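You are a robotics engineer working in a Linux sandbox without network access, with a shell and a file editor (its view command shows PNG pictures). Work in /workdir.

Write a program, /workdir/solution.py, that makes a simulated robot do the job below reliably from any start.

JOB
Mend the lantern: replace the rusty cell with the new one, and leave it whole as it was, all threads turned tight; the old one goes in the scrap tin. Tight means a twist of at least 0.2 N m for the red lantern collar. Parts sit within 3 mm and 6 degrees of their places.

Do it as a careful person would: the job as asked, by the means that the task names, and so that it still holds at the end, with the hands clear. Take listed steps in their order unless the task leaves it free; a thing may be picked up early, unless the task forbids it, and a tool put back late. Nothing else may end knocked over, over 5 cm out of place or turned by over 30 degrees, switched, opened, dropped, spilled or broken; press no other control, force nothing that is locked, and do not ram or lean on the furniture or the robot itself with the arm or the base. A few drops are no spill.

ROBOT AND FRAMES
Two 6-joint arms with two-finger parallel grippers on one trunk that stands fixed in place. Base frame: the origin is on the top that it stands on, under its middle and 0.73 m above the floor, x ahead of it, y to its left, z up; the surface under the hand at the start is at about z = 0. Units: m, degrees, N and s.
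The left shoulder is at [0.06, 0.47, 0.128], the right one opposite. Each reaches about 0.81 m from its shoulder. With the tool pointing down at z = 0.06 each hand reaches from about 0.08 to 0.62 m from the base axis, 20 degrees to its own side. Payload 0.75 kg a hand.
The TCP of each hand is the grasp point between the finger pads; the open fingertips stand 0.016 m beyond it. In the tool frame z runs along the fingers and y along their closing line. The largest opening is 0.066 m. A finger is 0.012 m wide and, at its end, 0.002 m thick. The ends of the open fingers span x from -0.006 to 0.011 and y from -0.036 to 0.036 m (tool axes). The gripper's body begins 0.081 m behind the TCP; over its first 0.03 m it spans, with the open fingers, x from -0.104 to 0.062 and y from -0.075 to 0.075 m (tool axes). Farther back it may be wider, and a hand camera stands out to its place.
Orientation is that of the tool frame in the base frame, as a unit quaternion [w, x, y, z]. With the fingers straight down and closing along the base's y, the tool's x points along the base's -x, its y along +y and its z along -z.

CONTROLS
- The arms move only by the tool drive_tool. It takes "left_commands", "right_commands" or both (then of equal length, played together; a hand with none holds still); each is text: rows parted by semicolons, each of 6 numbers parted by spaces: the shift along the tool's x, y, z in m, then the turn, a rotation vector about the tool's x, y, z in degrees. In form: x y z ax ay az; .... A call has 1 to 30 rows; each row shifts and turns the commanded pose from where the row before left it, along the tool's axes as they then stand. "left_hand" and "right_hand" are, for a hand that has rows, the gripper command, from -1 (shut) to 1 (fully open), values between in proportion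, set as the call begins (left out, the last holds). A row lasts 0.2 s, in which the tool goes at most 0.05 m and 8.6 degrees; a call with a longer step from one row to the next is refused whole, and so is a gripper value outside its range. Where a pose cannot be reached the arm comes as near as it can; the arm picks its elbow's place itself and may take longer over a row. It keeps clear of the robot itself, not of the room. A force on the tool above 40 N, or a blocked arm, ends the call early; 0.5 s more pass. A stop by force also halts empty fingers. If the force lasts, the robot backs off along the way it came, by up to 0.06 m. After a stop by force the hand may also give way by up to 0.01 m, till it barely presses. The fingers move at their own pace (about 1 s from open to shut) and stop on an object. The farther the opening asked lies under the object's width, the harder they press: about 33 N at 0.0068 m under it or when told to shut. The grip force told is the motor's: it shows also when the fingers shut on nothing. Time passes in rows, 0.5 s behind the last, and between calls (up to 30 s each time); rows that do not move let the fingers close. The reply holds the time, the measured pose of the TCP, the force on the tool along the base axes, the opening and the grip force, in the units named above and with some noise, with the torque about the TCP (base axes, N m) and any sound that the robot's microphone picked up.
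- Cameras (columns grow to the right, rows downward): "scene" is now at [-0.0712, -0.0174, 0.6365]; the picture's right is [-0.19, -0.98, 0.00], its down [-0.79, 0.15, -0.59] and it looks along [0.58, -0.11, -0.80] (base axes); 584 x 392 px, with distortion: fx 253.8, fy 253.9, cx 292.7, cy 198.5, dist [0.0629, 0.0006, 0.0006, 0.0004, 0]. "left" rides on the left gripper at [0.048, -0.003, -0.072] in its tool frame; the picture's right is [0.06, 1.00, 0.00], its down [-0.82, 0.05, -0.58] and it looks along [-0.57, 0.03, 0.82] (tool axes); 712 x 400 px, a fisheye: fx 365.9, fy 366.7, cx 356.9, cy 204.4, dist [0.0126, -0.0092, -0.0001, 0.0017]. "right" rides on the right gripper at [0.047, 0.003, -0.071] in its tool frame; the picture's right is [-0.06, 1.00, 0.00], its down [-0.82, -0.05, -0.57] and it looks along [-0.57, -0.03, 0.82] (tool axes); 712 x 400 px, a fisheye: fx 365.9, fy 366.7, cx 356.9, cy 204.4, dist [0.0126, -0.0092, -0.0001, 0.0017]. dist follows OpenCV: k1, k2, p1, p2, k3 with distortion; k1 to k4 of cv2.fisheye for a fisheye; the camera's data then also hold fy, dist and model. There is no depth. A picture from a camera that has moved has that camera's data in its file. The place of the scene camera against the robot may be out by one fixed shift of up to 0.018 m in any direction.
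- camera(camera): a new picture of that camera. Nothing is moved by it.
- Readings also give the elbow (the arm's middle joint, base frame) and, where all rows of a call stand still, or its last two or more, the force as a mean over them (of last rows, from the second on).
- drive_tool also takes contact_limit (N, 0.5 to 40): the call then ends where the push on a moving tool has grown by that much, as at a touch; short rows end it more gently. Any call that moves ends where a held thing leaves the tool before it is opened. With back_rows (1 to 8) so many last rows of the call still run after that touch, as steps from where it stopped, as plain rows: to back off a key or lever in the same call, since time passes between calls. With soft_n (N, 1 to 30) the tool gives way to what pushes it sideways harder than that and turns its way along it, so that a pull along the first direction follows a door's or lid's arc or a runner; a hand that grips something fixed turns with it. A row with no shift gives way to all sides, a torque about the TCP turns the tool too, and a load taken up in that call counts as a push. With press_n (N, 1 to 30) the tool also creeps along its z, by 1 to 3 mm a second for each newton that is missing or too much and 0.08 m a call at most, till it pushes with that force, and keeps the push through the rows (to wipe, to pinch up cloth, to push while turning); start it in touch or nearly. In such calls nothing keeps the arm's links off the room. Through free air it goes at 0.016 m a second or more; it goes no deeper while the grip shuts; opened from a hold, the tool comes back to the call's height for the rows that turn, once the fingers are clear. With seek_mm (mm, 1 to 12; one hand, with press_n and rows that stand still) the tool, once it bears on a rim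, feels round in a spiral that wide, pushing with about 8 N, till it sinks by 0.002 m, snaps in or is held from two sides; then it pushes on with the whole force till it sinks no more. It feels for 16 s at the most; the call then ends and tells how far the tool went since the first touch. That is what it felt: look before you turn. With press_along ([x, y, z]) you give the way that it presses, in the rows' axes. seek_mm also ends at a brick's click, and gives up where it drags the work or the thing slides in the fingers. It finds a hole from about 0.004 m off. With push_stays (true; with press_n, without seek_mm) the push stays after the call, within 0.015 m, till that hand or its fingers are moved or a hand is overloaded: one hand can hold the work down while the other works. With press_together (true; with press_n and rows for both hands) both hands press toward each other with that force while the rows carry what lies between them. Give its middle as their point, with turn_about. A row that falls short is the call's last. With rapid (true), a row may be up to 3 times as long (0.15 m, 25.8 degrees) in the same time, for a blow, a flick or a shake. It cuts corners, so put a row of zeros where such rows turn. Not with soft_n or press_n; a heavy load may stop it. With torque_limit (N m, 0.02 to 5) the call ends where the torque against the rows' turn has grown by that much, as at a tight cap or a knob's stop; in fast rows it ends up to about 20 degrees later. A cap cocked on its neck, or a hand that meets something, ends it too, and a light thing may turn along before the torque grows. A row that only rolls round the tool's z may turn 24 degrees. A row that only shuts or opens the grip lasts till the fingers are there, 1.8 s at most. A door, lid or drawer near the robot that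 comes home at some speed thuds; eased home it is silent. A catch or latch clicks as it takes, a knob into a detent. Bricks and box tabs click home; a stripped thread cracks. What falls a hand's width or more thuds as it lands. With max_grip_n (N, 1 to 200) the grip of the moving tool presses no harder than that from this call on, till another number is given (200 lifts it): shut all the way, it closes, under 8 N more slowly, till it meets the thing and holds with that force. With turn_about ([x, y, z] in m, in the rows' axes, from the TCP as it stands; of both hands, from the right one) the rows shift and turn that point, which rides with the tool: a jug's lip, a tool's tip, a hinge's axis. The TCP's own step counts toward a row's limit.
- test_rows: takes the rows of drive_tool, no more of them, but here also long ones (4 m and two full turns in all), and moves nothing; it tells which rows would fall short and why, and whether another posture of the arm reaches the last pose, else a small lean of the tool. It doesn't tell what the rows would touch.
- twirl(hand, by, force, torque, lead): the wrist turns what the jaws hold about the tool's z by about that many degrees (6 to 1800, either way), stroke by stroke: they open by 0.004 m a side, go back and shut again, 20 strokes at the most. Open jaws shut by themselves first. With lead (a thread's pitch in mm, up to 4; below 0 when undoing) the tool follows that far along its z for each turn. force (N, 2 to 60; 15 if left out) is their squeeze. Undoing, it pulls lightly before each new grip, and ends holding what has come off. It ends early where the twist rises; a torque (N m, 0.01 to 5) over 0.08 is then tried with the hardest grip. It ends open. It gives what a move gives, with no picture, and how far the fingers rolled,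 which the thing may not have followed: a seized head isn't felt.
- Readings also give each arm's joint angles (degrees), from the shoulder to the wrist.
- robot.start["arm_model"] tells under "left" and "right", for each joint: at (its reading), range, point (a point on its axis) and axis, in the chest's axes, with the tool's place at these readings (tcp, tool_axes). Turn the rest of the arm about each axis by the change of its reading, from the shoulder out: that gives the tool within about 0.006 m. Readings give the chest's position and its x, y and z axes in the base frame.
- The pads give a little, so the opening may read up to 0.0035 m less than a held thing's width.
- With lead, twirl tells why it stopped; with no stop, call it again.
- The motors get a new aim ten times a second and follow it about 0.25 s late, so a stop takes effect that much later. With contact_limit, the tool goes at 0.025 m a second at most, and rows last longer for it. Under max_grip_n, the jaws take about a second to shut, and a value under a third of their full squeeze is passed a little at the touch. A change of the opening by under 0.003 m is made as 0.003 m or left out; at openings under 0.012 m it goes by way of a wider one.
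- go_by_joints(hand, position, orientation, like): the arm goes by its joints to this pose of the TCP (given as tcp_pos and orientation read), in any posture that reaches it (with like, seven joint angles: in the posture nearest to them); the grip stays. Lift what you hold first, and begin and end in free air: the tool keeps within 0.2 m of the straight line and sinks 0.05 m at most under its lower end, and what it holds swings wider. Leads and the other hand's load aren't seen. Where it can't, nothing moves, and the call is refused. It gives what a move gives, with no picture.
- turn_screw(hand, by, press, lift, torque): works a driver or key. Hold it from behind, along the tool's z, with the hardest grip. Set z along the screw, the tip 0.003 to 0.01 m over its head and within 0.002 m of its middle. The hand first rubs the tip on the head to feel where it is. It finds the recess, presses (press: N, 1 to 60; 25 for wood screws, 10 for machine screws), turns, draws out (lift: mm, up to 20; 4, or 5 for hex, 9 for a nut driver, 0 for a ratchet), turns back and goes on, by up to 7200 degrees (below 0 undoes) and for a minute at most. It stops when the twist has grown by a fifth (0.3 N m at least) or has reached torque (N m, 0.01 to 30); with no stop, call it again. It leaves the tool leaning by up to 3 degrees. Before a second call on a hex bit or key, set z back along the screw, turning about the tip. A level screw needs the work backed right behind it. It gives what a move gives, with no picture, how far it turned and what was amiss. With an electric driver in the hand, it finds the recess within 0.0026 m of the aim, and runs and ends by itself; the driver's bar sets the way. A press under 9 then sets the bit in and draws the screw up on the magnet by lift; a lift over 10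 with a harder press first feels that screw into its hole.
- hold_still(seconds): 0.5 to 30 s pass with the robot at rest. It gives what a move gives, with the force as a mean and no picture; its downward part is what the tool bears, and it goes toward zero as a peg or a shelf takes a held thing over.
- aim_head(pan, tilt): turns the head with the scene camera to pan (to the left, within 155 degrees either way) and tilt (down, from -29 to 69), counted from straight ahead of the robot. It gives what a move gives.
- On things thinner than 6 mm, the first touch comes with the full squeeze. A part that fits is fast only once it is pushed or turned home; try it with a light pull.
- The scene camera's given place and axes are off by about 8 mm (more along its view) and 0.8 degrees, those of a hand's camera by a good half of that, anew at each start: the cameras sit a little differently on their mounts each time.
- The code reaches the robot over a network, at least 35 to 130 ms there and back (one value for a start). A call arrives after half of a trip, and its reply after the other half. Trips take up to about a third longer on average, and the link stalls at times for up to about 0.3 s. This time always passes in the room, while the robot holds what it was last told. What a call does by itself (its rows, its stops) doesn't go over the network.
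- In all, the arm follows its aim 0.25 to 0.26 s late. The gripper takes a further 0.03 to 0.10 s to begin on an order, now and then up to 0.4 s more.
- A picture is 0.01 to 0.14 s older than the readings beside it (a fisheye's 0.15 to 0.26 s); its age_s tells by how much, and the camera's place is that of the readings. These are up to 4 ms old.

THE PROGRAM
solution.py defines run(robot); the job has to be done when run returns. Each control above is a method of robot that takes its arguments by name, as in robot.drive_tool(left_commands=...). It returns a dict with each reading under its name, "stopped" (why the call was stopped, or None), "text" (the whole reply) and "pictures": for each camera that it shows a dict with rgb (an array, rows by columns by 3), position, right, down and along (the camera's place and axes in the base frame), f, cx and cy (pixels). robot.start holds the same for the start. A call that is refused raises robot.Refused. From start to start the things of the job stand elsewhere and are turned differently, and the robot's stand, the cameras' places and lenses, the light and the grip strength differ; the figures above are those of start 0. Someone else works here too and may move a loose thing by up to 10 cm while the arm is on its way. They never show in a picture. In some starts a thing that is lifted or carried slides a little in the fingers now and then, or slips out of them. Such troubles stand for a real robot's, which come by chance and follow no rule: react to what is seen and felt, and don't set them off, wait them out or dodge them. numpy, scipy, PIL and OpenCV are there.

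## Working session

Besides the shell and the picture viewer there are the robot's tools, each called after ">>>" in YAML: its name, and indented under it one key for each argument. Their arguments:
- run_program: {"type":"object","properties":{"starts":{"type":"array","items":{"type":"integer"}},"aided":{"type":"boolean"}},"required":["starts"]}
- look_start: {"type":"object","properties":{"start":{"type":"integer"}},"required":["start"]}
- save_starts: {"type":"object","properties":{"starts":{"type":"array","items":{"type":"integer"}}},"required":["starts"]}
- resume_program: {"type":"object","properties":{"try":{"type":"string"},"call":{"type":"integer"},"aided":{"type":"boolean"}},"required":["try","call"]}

Start 0 reads:
clock: 0.0
left_tcp_pos: [0.3077, 0.2836, 0.3305]
left_orientation: [-0.005, 0.0, 1.0, 0.004]
left_force: [0.5, -0.7, 0.2]
left_moment: [0.0, -0.03, 0.04]
left_gripper_width: 0.066
left_gripper_force: 0.0
left_joint angles: [37.0, -5.7, 0.0, 76.7, 0.0, 109.8, 36.9]
left_elbow: [0.083, 0.4519, 0.4319]
right_tcp_pos: [0.2892, -0.002, 0.2298]
right_orientation: [-0.003, -0.003, 1.0, -0.004]
right_force: [0.1, 0.3, 0.4]
right_moment: [0.0, 0.0, 0.02]
right_gripper_width: 0.066
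right_gripper_force: 0.0
right_joint angles: [63.9, 43.8, 0.0, 21.4, 0.1, 115.4, 63.6]
right_elbow: [0.1701, -0.2448, 0.3031]
chest position: [0.0001, 0.0, 0.128]
chest axes: [[1.0, 0.0004, 0.0], [-0.0004, 1.0, 0.0], [0.0, 0.0, 1.0]]
head pan, tilt: [-11.1, 53.6]
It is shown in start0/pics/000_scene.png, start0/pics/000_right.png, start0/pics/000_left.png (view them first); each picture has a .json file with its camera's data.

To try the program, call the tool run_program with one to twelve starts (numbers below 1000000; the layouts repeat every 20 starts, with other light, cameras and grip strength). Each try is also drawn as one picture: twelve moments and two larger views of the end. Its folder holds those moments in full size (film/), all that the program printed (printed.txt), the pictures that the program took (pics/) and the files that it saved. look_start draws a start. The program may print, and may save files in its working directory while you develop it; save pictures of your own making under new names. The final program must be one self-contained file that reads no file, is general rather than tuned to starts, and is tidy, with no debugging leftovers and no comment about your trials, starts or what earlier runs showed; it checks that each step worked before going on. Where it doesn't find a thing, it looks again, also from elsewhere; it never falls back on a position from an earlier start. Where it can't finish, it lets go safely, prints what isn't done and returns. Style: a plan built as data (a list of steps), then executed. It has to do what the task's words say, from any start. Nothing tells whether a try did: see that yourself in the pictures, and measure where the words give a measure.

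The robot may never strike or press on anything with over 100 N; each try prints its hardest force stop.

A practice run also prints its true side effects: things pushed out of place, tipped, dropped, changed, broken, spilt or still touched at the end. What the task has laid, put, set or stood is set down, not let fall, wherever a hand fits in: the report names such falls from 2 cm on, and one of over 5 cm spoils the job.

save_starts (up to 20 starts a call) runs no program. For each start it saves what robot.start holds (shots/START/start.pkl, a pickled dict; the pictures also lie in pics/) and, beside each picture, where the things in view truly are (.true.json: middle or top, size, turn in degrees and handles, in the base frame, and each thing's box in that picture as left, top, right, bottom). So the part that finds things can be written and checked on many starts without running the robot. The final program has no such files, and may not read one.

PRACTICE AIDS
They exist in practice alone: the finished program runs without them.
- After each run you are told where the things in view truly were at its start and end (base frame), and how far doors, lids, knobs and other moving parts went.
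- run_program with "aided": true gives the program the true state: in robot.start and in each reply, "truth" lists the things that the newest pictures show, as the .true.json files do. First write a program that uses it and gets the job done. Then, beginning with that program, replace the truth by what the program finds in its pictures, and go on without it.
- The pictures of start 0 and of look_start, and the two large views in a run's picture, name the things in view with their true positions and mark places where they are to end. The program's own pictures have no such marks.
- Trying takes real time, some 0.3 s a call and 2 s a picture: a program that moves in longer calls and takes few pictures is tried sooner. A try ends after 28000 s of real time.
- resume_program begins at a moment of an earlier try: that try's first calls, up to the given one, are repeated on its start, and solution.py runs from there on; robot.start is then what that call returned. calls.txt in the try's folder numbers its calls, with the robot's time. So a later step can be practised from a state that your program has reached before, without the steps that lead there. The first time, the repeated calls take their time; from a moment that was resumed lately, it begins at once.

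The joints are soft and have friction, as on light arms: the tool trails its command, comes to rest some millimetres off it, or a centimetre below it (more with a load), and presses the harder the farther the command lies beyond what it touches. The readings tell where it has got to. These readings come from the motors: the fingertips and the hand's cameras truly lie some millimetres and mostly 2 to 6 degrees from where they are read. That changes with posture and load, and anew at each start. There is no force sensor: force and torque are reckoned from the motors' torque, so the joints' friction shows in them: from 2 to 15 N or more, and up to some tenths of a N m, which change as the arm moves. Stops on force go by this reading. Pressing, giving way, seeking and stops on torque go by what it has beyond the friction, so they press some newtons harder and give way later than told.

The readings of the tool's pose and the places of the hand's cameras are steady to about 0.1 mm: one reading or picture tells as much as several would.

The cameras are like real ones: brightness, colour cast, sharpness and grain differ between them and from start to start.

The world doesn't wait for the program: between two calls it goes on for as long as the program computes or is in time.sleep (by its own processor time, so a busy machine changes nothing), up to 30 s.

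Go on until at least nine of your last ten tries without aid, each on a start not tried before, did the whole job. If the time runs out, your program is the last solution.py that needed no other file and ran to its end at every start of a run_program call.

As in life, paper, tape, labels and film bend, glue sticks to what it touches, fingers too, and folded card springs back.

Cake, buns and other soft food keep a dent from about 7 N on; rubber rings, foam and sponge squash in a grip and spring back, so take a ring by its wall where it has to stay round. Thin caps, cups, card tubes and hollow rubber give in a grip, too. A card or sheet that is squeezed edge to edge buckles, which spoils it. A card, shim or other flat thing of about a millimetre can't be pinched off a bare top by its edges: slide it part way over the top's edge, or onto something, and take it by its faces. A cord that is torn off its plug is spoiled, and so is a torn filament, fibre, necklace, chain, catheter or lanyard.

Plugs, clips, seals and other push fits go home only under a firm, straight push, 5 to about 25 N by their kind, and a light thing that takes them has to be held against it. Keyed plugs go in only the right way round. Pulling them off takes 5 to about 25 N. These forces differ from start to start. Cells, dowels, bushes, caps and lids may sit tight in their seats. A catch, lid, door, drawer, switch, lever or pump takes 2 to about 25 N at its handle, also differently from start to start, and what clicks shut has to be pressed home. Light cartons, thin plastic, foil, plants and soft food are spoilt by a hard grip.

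```bash
cd /workdir; ls -laR . | head -60; cat start0/pics/*.json; nproc; free -g; python3 -V; pip list 2>/dev/null
```

```text
.:
total 16
drwxr-xr-x  4 agent agent 4096 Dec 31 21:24 .
drwxr-xr-x 22 root  root  4096 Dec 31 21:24 ..
drwxr-xr-x  2 agent agent 4096 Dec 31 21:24 pics
drwxr-xr-x  3 agent agent 4096 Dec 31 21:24 start0

./pics:
total 8
drwxr-xr-x 2 agent agent 4096 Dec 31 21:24 .
drwxr-xr-x 4 agent agent 4096 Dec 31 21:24 ..

./start0:
total 12
drwxr-xr-x 3 agent agent 4096 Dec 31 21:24 .
drwxr-xr-x 4 agent agent 4096 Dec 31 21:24 ..
drwxr-xr-x 2 agent agent 4096 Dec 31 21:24 pics

./start0/pics:
total 1128
drwxr-xr-x 2 agent agent   4096 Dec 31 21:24 .
drwxr-xr-x 3 agent agent   4096 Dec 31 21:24 ..
-rw-r--r-- 1 agent agent    272 Jan  1  1970 000_left.json
-rw-r--r-- 1 agent agent 387654 Jan  1  1970 000_left.png
-rw-r--r-- 1 agent agent    276 Jan  1  1970 000_right.json
-rw-r--r-- 1 agent agent 414306 Jan  1  1970 000_right.png
-rw-r--r-- 1 agent agent    278 Jan  1  1970 000_scene.json
-rw-r--r-- 1 agent agent 323848 Jan  1  1970 000_scene.png
{"position": [0.2598, 0.2814, 0.4035], "right": [-0.058, 0.9982, 0.0097], "down": [0.8219, 0.0422, 0.568], "along": [0.5666, 0.041, -0.8229], "f": 365.9, "cx": 356.9, "cy": 204.4, "fy": 366.7, "dist": [0.0126, -0.0092, -0.0001, 0.0017], "model": "fisheye", "age_s": 0.178}{"position": [0.2413, 0.0009, 0.3027], "right": [0.0554, 0.9985, -0.0065], "down": [0.8196, -0.0418, 0.5714], "along": [0.5703, -0.037, -0.8206], "f": 365.9, "cx": 356.9, "cy": 204.4, "fy": 366.7, "dist": [0.0126, -0.0092, -0.0001, 0.0017], "model": "fisheye", "age_s": 0.164}{"position": [-0.0712, -0.0174, 0.6365], "right": [-0.1915, -0.9815, 0.0], "down": [-0.7898, 0.1541, -0.5937], "along": [0.5827, -0.1137, -0.8047], "f": 253.8, "cx": 292.7, "cy":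 198.5, "fy": 253.9, "dist": [0.0629, 0.0006, 0.0006, 0.0004, 0], "model": "radial", "age_s": 0.098}2
               total        used        free      shared  buff/cache   available
Mem:               3           0           3           0           0           3
Swap:              0           0           0
Python 3.13.15
```

View /workdir/start0/pics/000_scene.png

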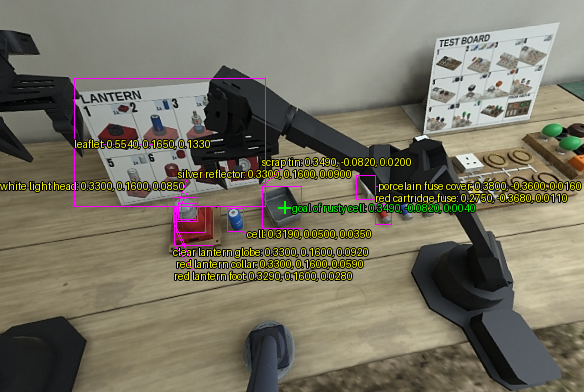

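View /workdir/start0/pics/000_right.png

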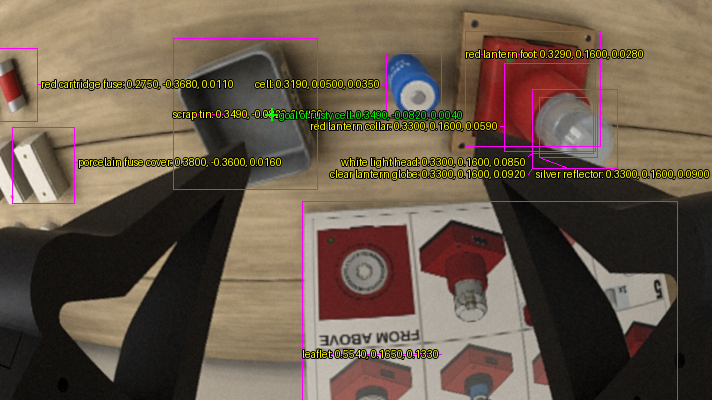

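View /workdir/start0/pics/000_left.png

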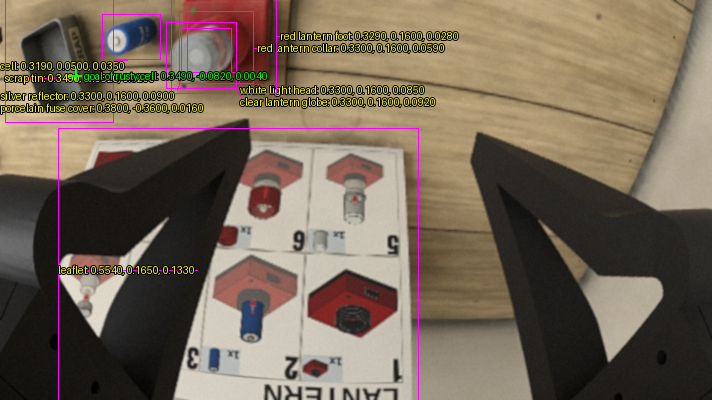

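>>> save_starts:
  starts: [0,1,2,3,4,5,6,7,8,9,10,11,12,13,14,15,16,17,18,19]

```text
shots/0: start.pkl, pics/000_scene.true.json, pics/000_right.true.json, pics/000_left.true.json
shots/1: start.pkl, pics/000_scene.true.json, pics/000_right.true.json, pics/000_left.true.json
shots/2: start.pkl, pics/000_scene.true.json, pics/000_right.true.json, pics/000_left.true.json
shots/3: start.pkl, pics/000_scene.true.json, pics/000_right.true.json, pics/000_left.true.json
shots/4: start.pkl, pics/000_scene.true.json, pics/000_right.true.json, pics/000_left.true.json
shots/5: start.pkl, pics/000_scene.true.json, pics/000_right.true.json, pics/000_left.true.json
shots/6: start.pkl, pics/000_scene.true.json, pics/000_right.true.json, pics/000_left.true.json
shots/7: start.pkl, pics/000_scene.true.json, pics/000_right.true.json, pics/000_left.true.json
shots/8: start.pkl, pics/000_scene.true.json, pics/000_right.true.json, pics/000_left.true.json
shots/9: start.pkl, pics/000_scene.true.json, pics/000_right.true.json, pics/000_left.true.json
shots/10: start.pkl, pics/000_scene.true.json, pics/000_right.true.json, pics/000_left.true.json
shots/11: start.pkl, pics/000_scene.true.json, pics/000_right.true.json, pics/000_left.true.json
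shots/12: start.pkl, pics/000_scene.true.json, pics/000_right.true.json, pics/000_left.true.json
shots/13: start.pkl, pics/000_scene.true.json, pics/000_right.true.json, pics/000_left.true.json
shots/14: start.pkl, pics/000_scene.true.json, pics/000_right.true.json, pics/000_left.true.json
shots/15: start.pkl, pics/000_scene.true.json, pics/000_right.true.json, pics/000_left.true.json
shots/16: start.pkl, pics/000_scene.true.json, pics/000_right.true.json, pics/000_left.true.json
shots/17: start.pkl, pics/000_scene.true.json, pics/000_right.true.json, pics/000_left.true.json
shots/18: start.pkl, pics/000_scene.true.json, pics/000_right.true.json, pics/000_left.true.json
shots/19: start.pkl, pics/000_scene.true.json, pics/000_right.true.json, pics/000_left.true.json
```

```bash
cd /workdir; ls -R shots | head -40; cat shots/0/pics/*.true.json; python3 -c "
import pickle
d=pickle.load(open('shots/0/start.pkl','rb'))
for k,v in d.items():
    if k!='pictures': print(k,':',v)
for k,v in d['pictures'].items(): print(k,{a:(b if a!='rgb' else b.shape) for a,b in v.items()})
import cv2,scipy,numpy; print(cv2.__version__,scipy.__version__,numpy.__version__)
"
```

```text
shots:
0
1
10
11
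12
13
14
15
16
17
18
19
2
3
4
5
6
7
8
9

shots/0:
pics
start.pkl

shots/0/pics:
000_left.json
000_left.png
000_left.true.json
000_right.json
000_right.png
000_right.true.json
000_scene.json
000_scene.png
000_scene.true.json

shots/1:
pics
start.pkl
{"time_s": 0.0, "things": [{"name": "cell", "centre": [0.319, 0.05, 0.035], "size": [0.032, 0.032, 0.07], "yaw": 66.0, "tilt": 0, "foot_top_z": [0.0, 0.07], "box": [102, 14, 160, 59]}, {"name": "white light head", "centre": [0.33, 0.16, 0.085], "size": [0.049, 0.049, 0.058], "yaw": -90.0, "tilt": 0, "foot_top_z": [0.056, 0.114], "box": [187, 22, 236, 72]}, {"name": "silver reflector", "centre": [0.33, 0.16, 0.09], "size": [0.038, 0.038, 0.016], "yaw": -90.0, "tilt": 0, "foot_top_z": [0.082, 0.098], "box": [181, 28, 231, 77]}, {"name": "clear lantern globe", "centre": [0.33, 0.16, 0.092], "size": [0.049, 0.049, 0.065], "yaw": -90.0, "tilt": 0, "foot_top_z": [0.059, 0.124], "box": [166, 22, 236, 88]}, {"name": "red lantern collar", "centre": [0.33, 0.16, 0.059], "size": [0.058, 0.058, 0.042], "yaw": -90.0, "tilt": 0, "foot_top_z": [0.038, 0.08], "box": [179, 11, 253, 83]}, {"name": "scrap tin", "top": [0.349, -0.082, 0.004], "size": [0.1, 0.075], "yaw": -166.0}, {"name": "scrap tin", "centre": [0.349, -0.082, 0.02], "size": [0.11, 0.085, 0.04], "yaw": -166.0, "tilt": 0, "foot_top_z": [0.0, 0.04], "box": [5, -1, 113, 122]}, {"name": "red lantern foot", "centre": [0.329, 0.16, 0.028], "size": [0.092, 0.094, 0.056], "yaw": -90.0, "tilt": 0, "foot_top_z": [0.0, 0.056], "box": [171, -12, 276, 93]}, {"name": "leaflet", "centre": [0.554, 0.165, 0.133], "size": [0.42, 0.193, 0.265], "yaw": -88.0, "tilt": 0, "foot_top_z": [0.0, 0.265], "box": [58, 128, 418, 412]}, {"name": "porcelain fuse cover", "centre": [0.38, -0.36, 0.016], "size": [0.036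, 0.076, 0.031], "yaw": -86.0, "tilt": 0, "foot_top_z": [0.0, 0.031], "box": [-53, 86, -21, 126]}, {"name": "red cartridge fuse", "centre": [0.275, -0.368, 0.011], "size": [0.021, 0.058, 0.021], "yaw": -86.0, "tilt": 0, "foot_top_z": [0.0, 0.021]}]}{"time_s": 0.0, "things": [{"name": "cell", "centre": [0.319, 0.05, 0.035], "size": [0.032, 0.032, 0.07], "yaw": 66.0, "tilt": 0, "foot_top_z": [0.0, 0.07], "box": [386, 53, 441, 119]}, {"name": "white light head", "centre": [0.33, 0.16, 0.085], "size": [0.049, 0.049, 0.058], "yaw": -90.0, "tilt": 0, "foot_top_z": [0.056, 0.114], "box": [532, 89, 593, 153]}, {"name": "silver reflector", "centre": [0.33, 0.16, 0.09], "size": [0.038, 0.038, 0.016], "yaw": -90.0, "tilt": 0, "foot_top_z": [0.082, 0.098], "box": [539, 97, 597, 157]}, {"name": "clear lantern globe", "centre": [0.33, 0.16, 0.092], "size": [0.049, 0.049, 0.065], "yaw": -90.0, "tilt": 0, "foot_top_z": [0.059, 0.124], "box": [532, 89, 617, 168]}, {"name": "red lantern collar", "centre": [0.33, 0.16, 0.059], "size": [0.058, 0.058, 0.042], "yaw": -90.0, "tilt": 0, "foot_top_z": [0.038, 0.08], "box": [504, 63, 595, 151]}, {"name": "scrap tin", "top": [0.349, -0.082, 0.004], "size": [0.1, 0.075], "yaw": -166.0}, {"name": "scrap tin", "centre": [0.349, -0.082, 0.02], "size": [0.11, 0.085, 0.04], "yaw": -166.0, "tilt": 0, "foot_top_z": [0.0, 0.04], "box": [173, 38, 317, 189]}, {"name": "red lantern foot", "centre": [0.329, 0.16, 0.028], "size": [0.092, 0.094, 0.056], "yaw": -90.0, "tilt": 0, "foot_top_z": [0.0, 0.056], "box": [465, 31, 600, 146]}, {"name": "leaflet", "centre": [0.554, 0.165, 0.133], "size": [0.42, 0.193, 0.265], "yaw": -88.0, "tilt": 0, "foot_top_z": [0.0, 0.265], "box": [302, 201, 677, 510]}, {"name": "porcelain fuse cover", "centre": [0.38, -0.36, 0.016], "size":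 [0.036, 0.076, 0.031], "yaw": -86.0, "tilt": 0, "foot_top_z": [0.0, 0.031], "box": [12, 127, 74, 203]}, {"name": "red cartridge fuse", "centre": [0.275, -0.368, 0.011], "size": [0.021, 0.058, 0.021], "yaw": -86.0, "tilt": 0, "foot_top_z": [0.0, 0.021], "box": [-15, 48, 37, 121]}]}{"time_s": 0.0, "things": [{"name": "cell", "centre": [0.319, 0.05, 0.035], "size": [0.032, 0.032, 0.07], "yaw": 66.0, "tilt": 0, "foot_top_z": [0.0, 0.07], "box": [227, 208, 243, 231]}, {"name": "white light head", "centre": [0.33, 0.16, 0.085], "size": [0.049, 0.049, 0.058], "yaw": -90.0, "tilt": 0, "foot_top_z": [0.056, 0.114], "box": [181, 203, 197, 221]}, {"name": "silver reflector", "centre": [0.33, 0.16, 0.09], "size": [0.038, 0.038, 0.016], "yaw": -90.0, "tilt": 0, "foot_top_z": [0.082, 0.098], "box": [178, 203, 195, 219]}, {"name": "clear lantern globe", "centre": [0.33, 0.16, 0.092], "size": [0.049, 0.049, 0.065], "yaw": -90.0, "tilt": 0, "foot_top_z": [0.059, 0.124], "box": [173, 197, 197, 221]}, {"name": "red lantern collar", "centre": [0.33, 0.16, 0.059], "size": [0.058, 0.058, 0.042], "yaw": -90.0, "tilt": 0, "foot_top_z": [0.038, 0.08], "box": [176, 206, 205, 232]}, {"name": "scrap tin", "top": [0.349, -0.082, 0.004], "size": [0.1, 0.075], "yaw": -166.0}, {"name": "scrap tin", "centre": [0.349, -0.082, 0.02], "size": [0.11, 0.085, 0.04], "yaw": -166.0, "tilt": 0, "foot_top_z": [0.0, 0.04], "box": [262, 186, 301, 228]}, {"name": "red lantern foot", "centre": [0.329, 0.16, 0.028], "size": [0.092, 0.094, 0.056], "yaw": -90.0, "tilt": 0, "foot_top_z": [0.0, 0.056], "box": [174, 206, 213, 245]}, {"name": "leaflet", "centre": [0.554, 0.165, 0.133], "size": [0.42, 0.193, 0.265], "yaw": -88.0, "tilt": 0, "foot_top_z": [0.0, 0.265], "box": [74, 78, 265, 206]}, {"name": "porcelain fuse cover",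 "centre": [0.38, -0.36, 0.016], "size": [0.036, 0.076, 0.031], "yaw": -86.0, "tilt": 0, "foot_top_z": [0.0, 0.031], "box": [356, 175, 375, 199]}, {"name": "red cartridge fuse", "centre": [0.275, -0.368, 0.011], "size": [0.021, 0.058, 0.021], "yaw": -86.0, "tilt": 0, "foot_top_z": [0.0, 0.021], "box": [375, 204, 391, 224]}]}stopped : None
text : clock: 0.0
left_tcp_pos: [0.3077, 0.2836, 0.3305]
left_orientation: [-0.005, 0.0, 1.0, 0.004]
left_force: [0.5, -0.7, 0.2]
left_moment: [0.0, -0.03, 0.04]
left_gripper_width: 0.066
left_gripper_force: 0.0
left_joint angles: [37.0, -5.7, 0.0, 76.7, 0.0, 109.8, 36.9]
left_elbow: [0.083, 0.4519, 0.4319]
right_tcp_pos: [0.2892, -0.002, 0.2298]
right_orientation: [-0.003, -0.003, 1.0, -0.004]
right_force: [0.1, 0.3, 0.4]
right_moment: [0.0, 0.0, 0.02]
right_gripper_width: 0.066
right_gripper_force: 0.0
right_joint angles: [63.9, 43.8, 0.0, 21.4, 0.1, 115.4, 63.6]
right_elbow: [0.1701, -0.2448, 0.3031]
chest position: [0.0001, 0.0, 0.128]
chest axes: [[1.0, 0.0004, 0.0], [-0.0004, 1.0, 0.0], [0.0, 0.0, 1.0]]
head pan, tilt: [-11.1, 53.6]
clock : 0.0
left_tcp_pos : [0.3077, 0.2836, 0.3305]
left_orientation : [-0.005, 0.0, 1.0, 0.004]
left_force : [0.5, -0.7, 0.2]
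left_moment : [0.0, -0.03, 0.04]
left_gripper_width : 0.066
left_gripper_force : 0.0
left_joint angles : [37.0, -5.7, 0.0, 76.7, 0.0, 109.8, 36.9]
left_elbow : [0.083, 0.4519, 0.4319]
right_tcp_pos : [0.2892, -0.002, 0.2298]
right_orientation : [-0.003, -0.003, 1.0, -0.004]
right_force : [0.1, 0.3, 0.4]
right_moment : [0.0, 0.0, 0.02]
right_gripper_width : 0.066
right_gripper_force : 0.0
right_joint angles : [63.9, 43.8, 0.0, 21.4, 0.1, 115.4, 63.6]
right_elbow : [0.1701, -0.2448, 0.3031]
chest position : [0.0001, 0.0, 0.128]
chest axes : [[1.0, 0.0004, 0.0], [-0.0004, 1.0, 0.0], [0.0, 0.0, 1.0]]
head pan, tilt : [-11.1, 53.6]
arm_model : {'left': {'at': [36.97, -5.73, 0.01, 76.67, 0.0, 109.82, 36.85], 'range': [[-175.0, 175.0], [-104.0, 70.0], [0.0, 0.0], [2.0, 178.0], [-175.0, 175.0], [-105.0, 126.0], [-175.0, 175.0]], 'point': [[0.06, 0.47, -0.048], [0.06, 0.47, 0.0], [0.06, 0.47, 0.0], [0.0834, 0.4524, 0.3045], [0.2344, 0.3387, 0.3698], [0.3099, 0.2819, 0.4025], [0.3088, 0.2827, 0.2977]], 'axis': [[0.0, 0.0, -1.0], [0.6014, 0.799, 0.0], [0.0, 0.0, 0.0], [0.6014, 0.799, 0.0], [-0.7552, 0.5684, -0.3266], [0.6014, 0.799, 0.0], [0.0105, -0.0079, 0.9999]], 'slides': [False, False, False, False, False, False, False], 'tcp': [0.3079, 0.2835, 0.2027], 'tool_axes': [[-1.0, 0.0012, 0.0098], [0.0013, 1.0, 0.0079], [-0.0097, 0.0079, -0.9999]]}, 'right': {'at': [63.86, 43.78, 0.0, 21.41, 0.14, 115.36, 63.58], 'range': [[-175.0, 175.0], [-104.0, 70.0], [0.0, 0.0], [2.0, 178.0], [-175.0, 175.0], [-105.0, 126.0], [-175.0, 175.0]], 'point': [[0.06, -0.47, -0.048], [0.06, -0.47, 0.0], [0.06, -0.47, 0.0], [0.1704, -0.245, 0.1754], [0.2504, -0.0821, 0.2593], [0.2903, -0.0006, 0.3013], [0.2897, -0.0014, 0.1965]], 'axis': [[0.0, 0.0, 1.0], [-0.8977, 0.4405, 0.0], [0.0, 0.0, 0.0], [-0.8977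, 0.4405, 0.0], [0.3999, 0.8149, 0.4196], [-0.8982, 0.4396, 0.0021], [-0.0061, -0.0076, -1.0]], 'slides': [False, False, False, False, False, False, False], 'tcp': [0.2892, -0.0021, 0.1016], 'tool_axes': [[-1.0, -0.0051, 0.0054], [-0.0051, 1.0, -0.0076], [-0.0053, -0.0076, -1.0]]}}
scene {'position': array([-0.0712, -0.0174,  0.6365]), 'right': array([-0.1915, -0.9815,  0.    ]), 'down': array([-0.7898,  0.1541, -0.5937]), 'along': array([ 0.5827, -0.1137, -0.8047]), 'f': 253.8, 'cx': 292.7, 'cy': 198.5, 'fy': 253.9, 'dist': array([0.0629, 0.0006, 0.0006, 0.0004, 0.    ]), 'model': 'radial', 'age_s': 0.098, 'rgb': (392, 584, 3)}
right {'position': array([0.2413, 0.0009, 0.3027]), 'right': array([ 0.0554,  0.9985, -0.0065]), 'down': array([ 0.8196, -0.0418,  0.5714]), 'along': array([ 0.5703, -0.037 , -0.8206]), 'f': 365.9, 'cx': 356.9, 'cy': 204.4, 'fy': 366.7, 'dist': array([ 0.0126, -0.0092, -0.0001,  0.0017]), 'model': 'fisheye', 'age_s': 0.164, 'rgb': (400, 712, 3)}
left {'position': array([0.2598, 0.2814, 0.4035]), 'right': array([-0.058 ,  0.9982,  0.0097]), 'down': array([0.8219, 0.0422, 0.568 ]), 'along': array([ 0.5666,  0.041 , -0.8229]), 'f': 365.9, 'cx': 356.9, 'cy': 204.4, 'fy': 366.7, 'dist': array([ 0.0126, -0.0092, -0.0001,  0.0017]), 'model': 'fisheye', 'age_s': 0.178, 'rgb': (400, 712, 3)}
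4.12.0 1.16.1 2.3.5
```

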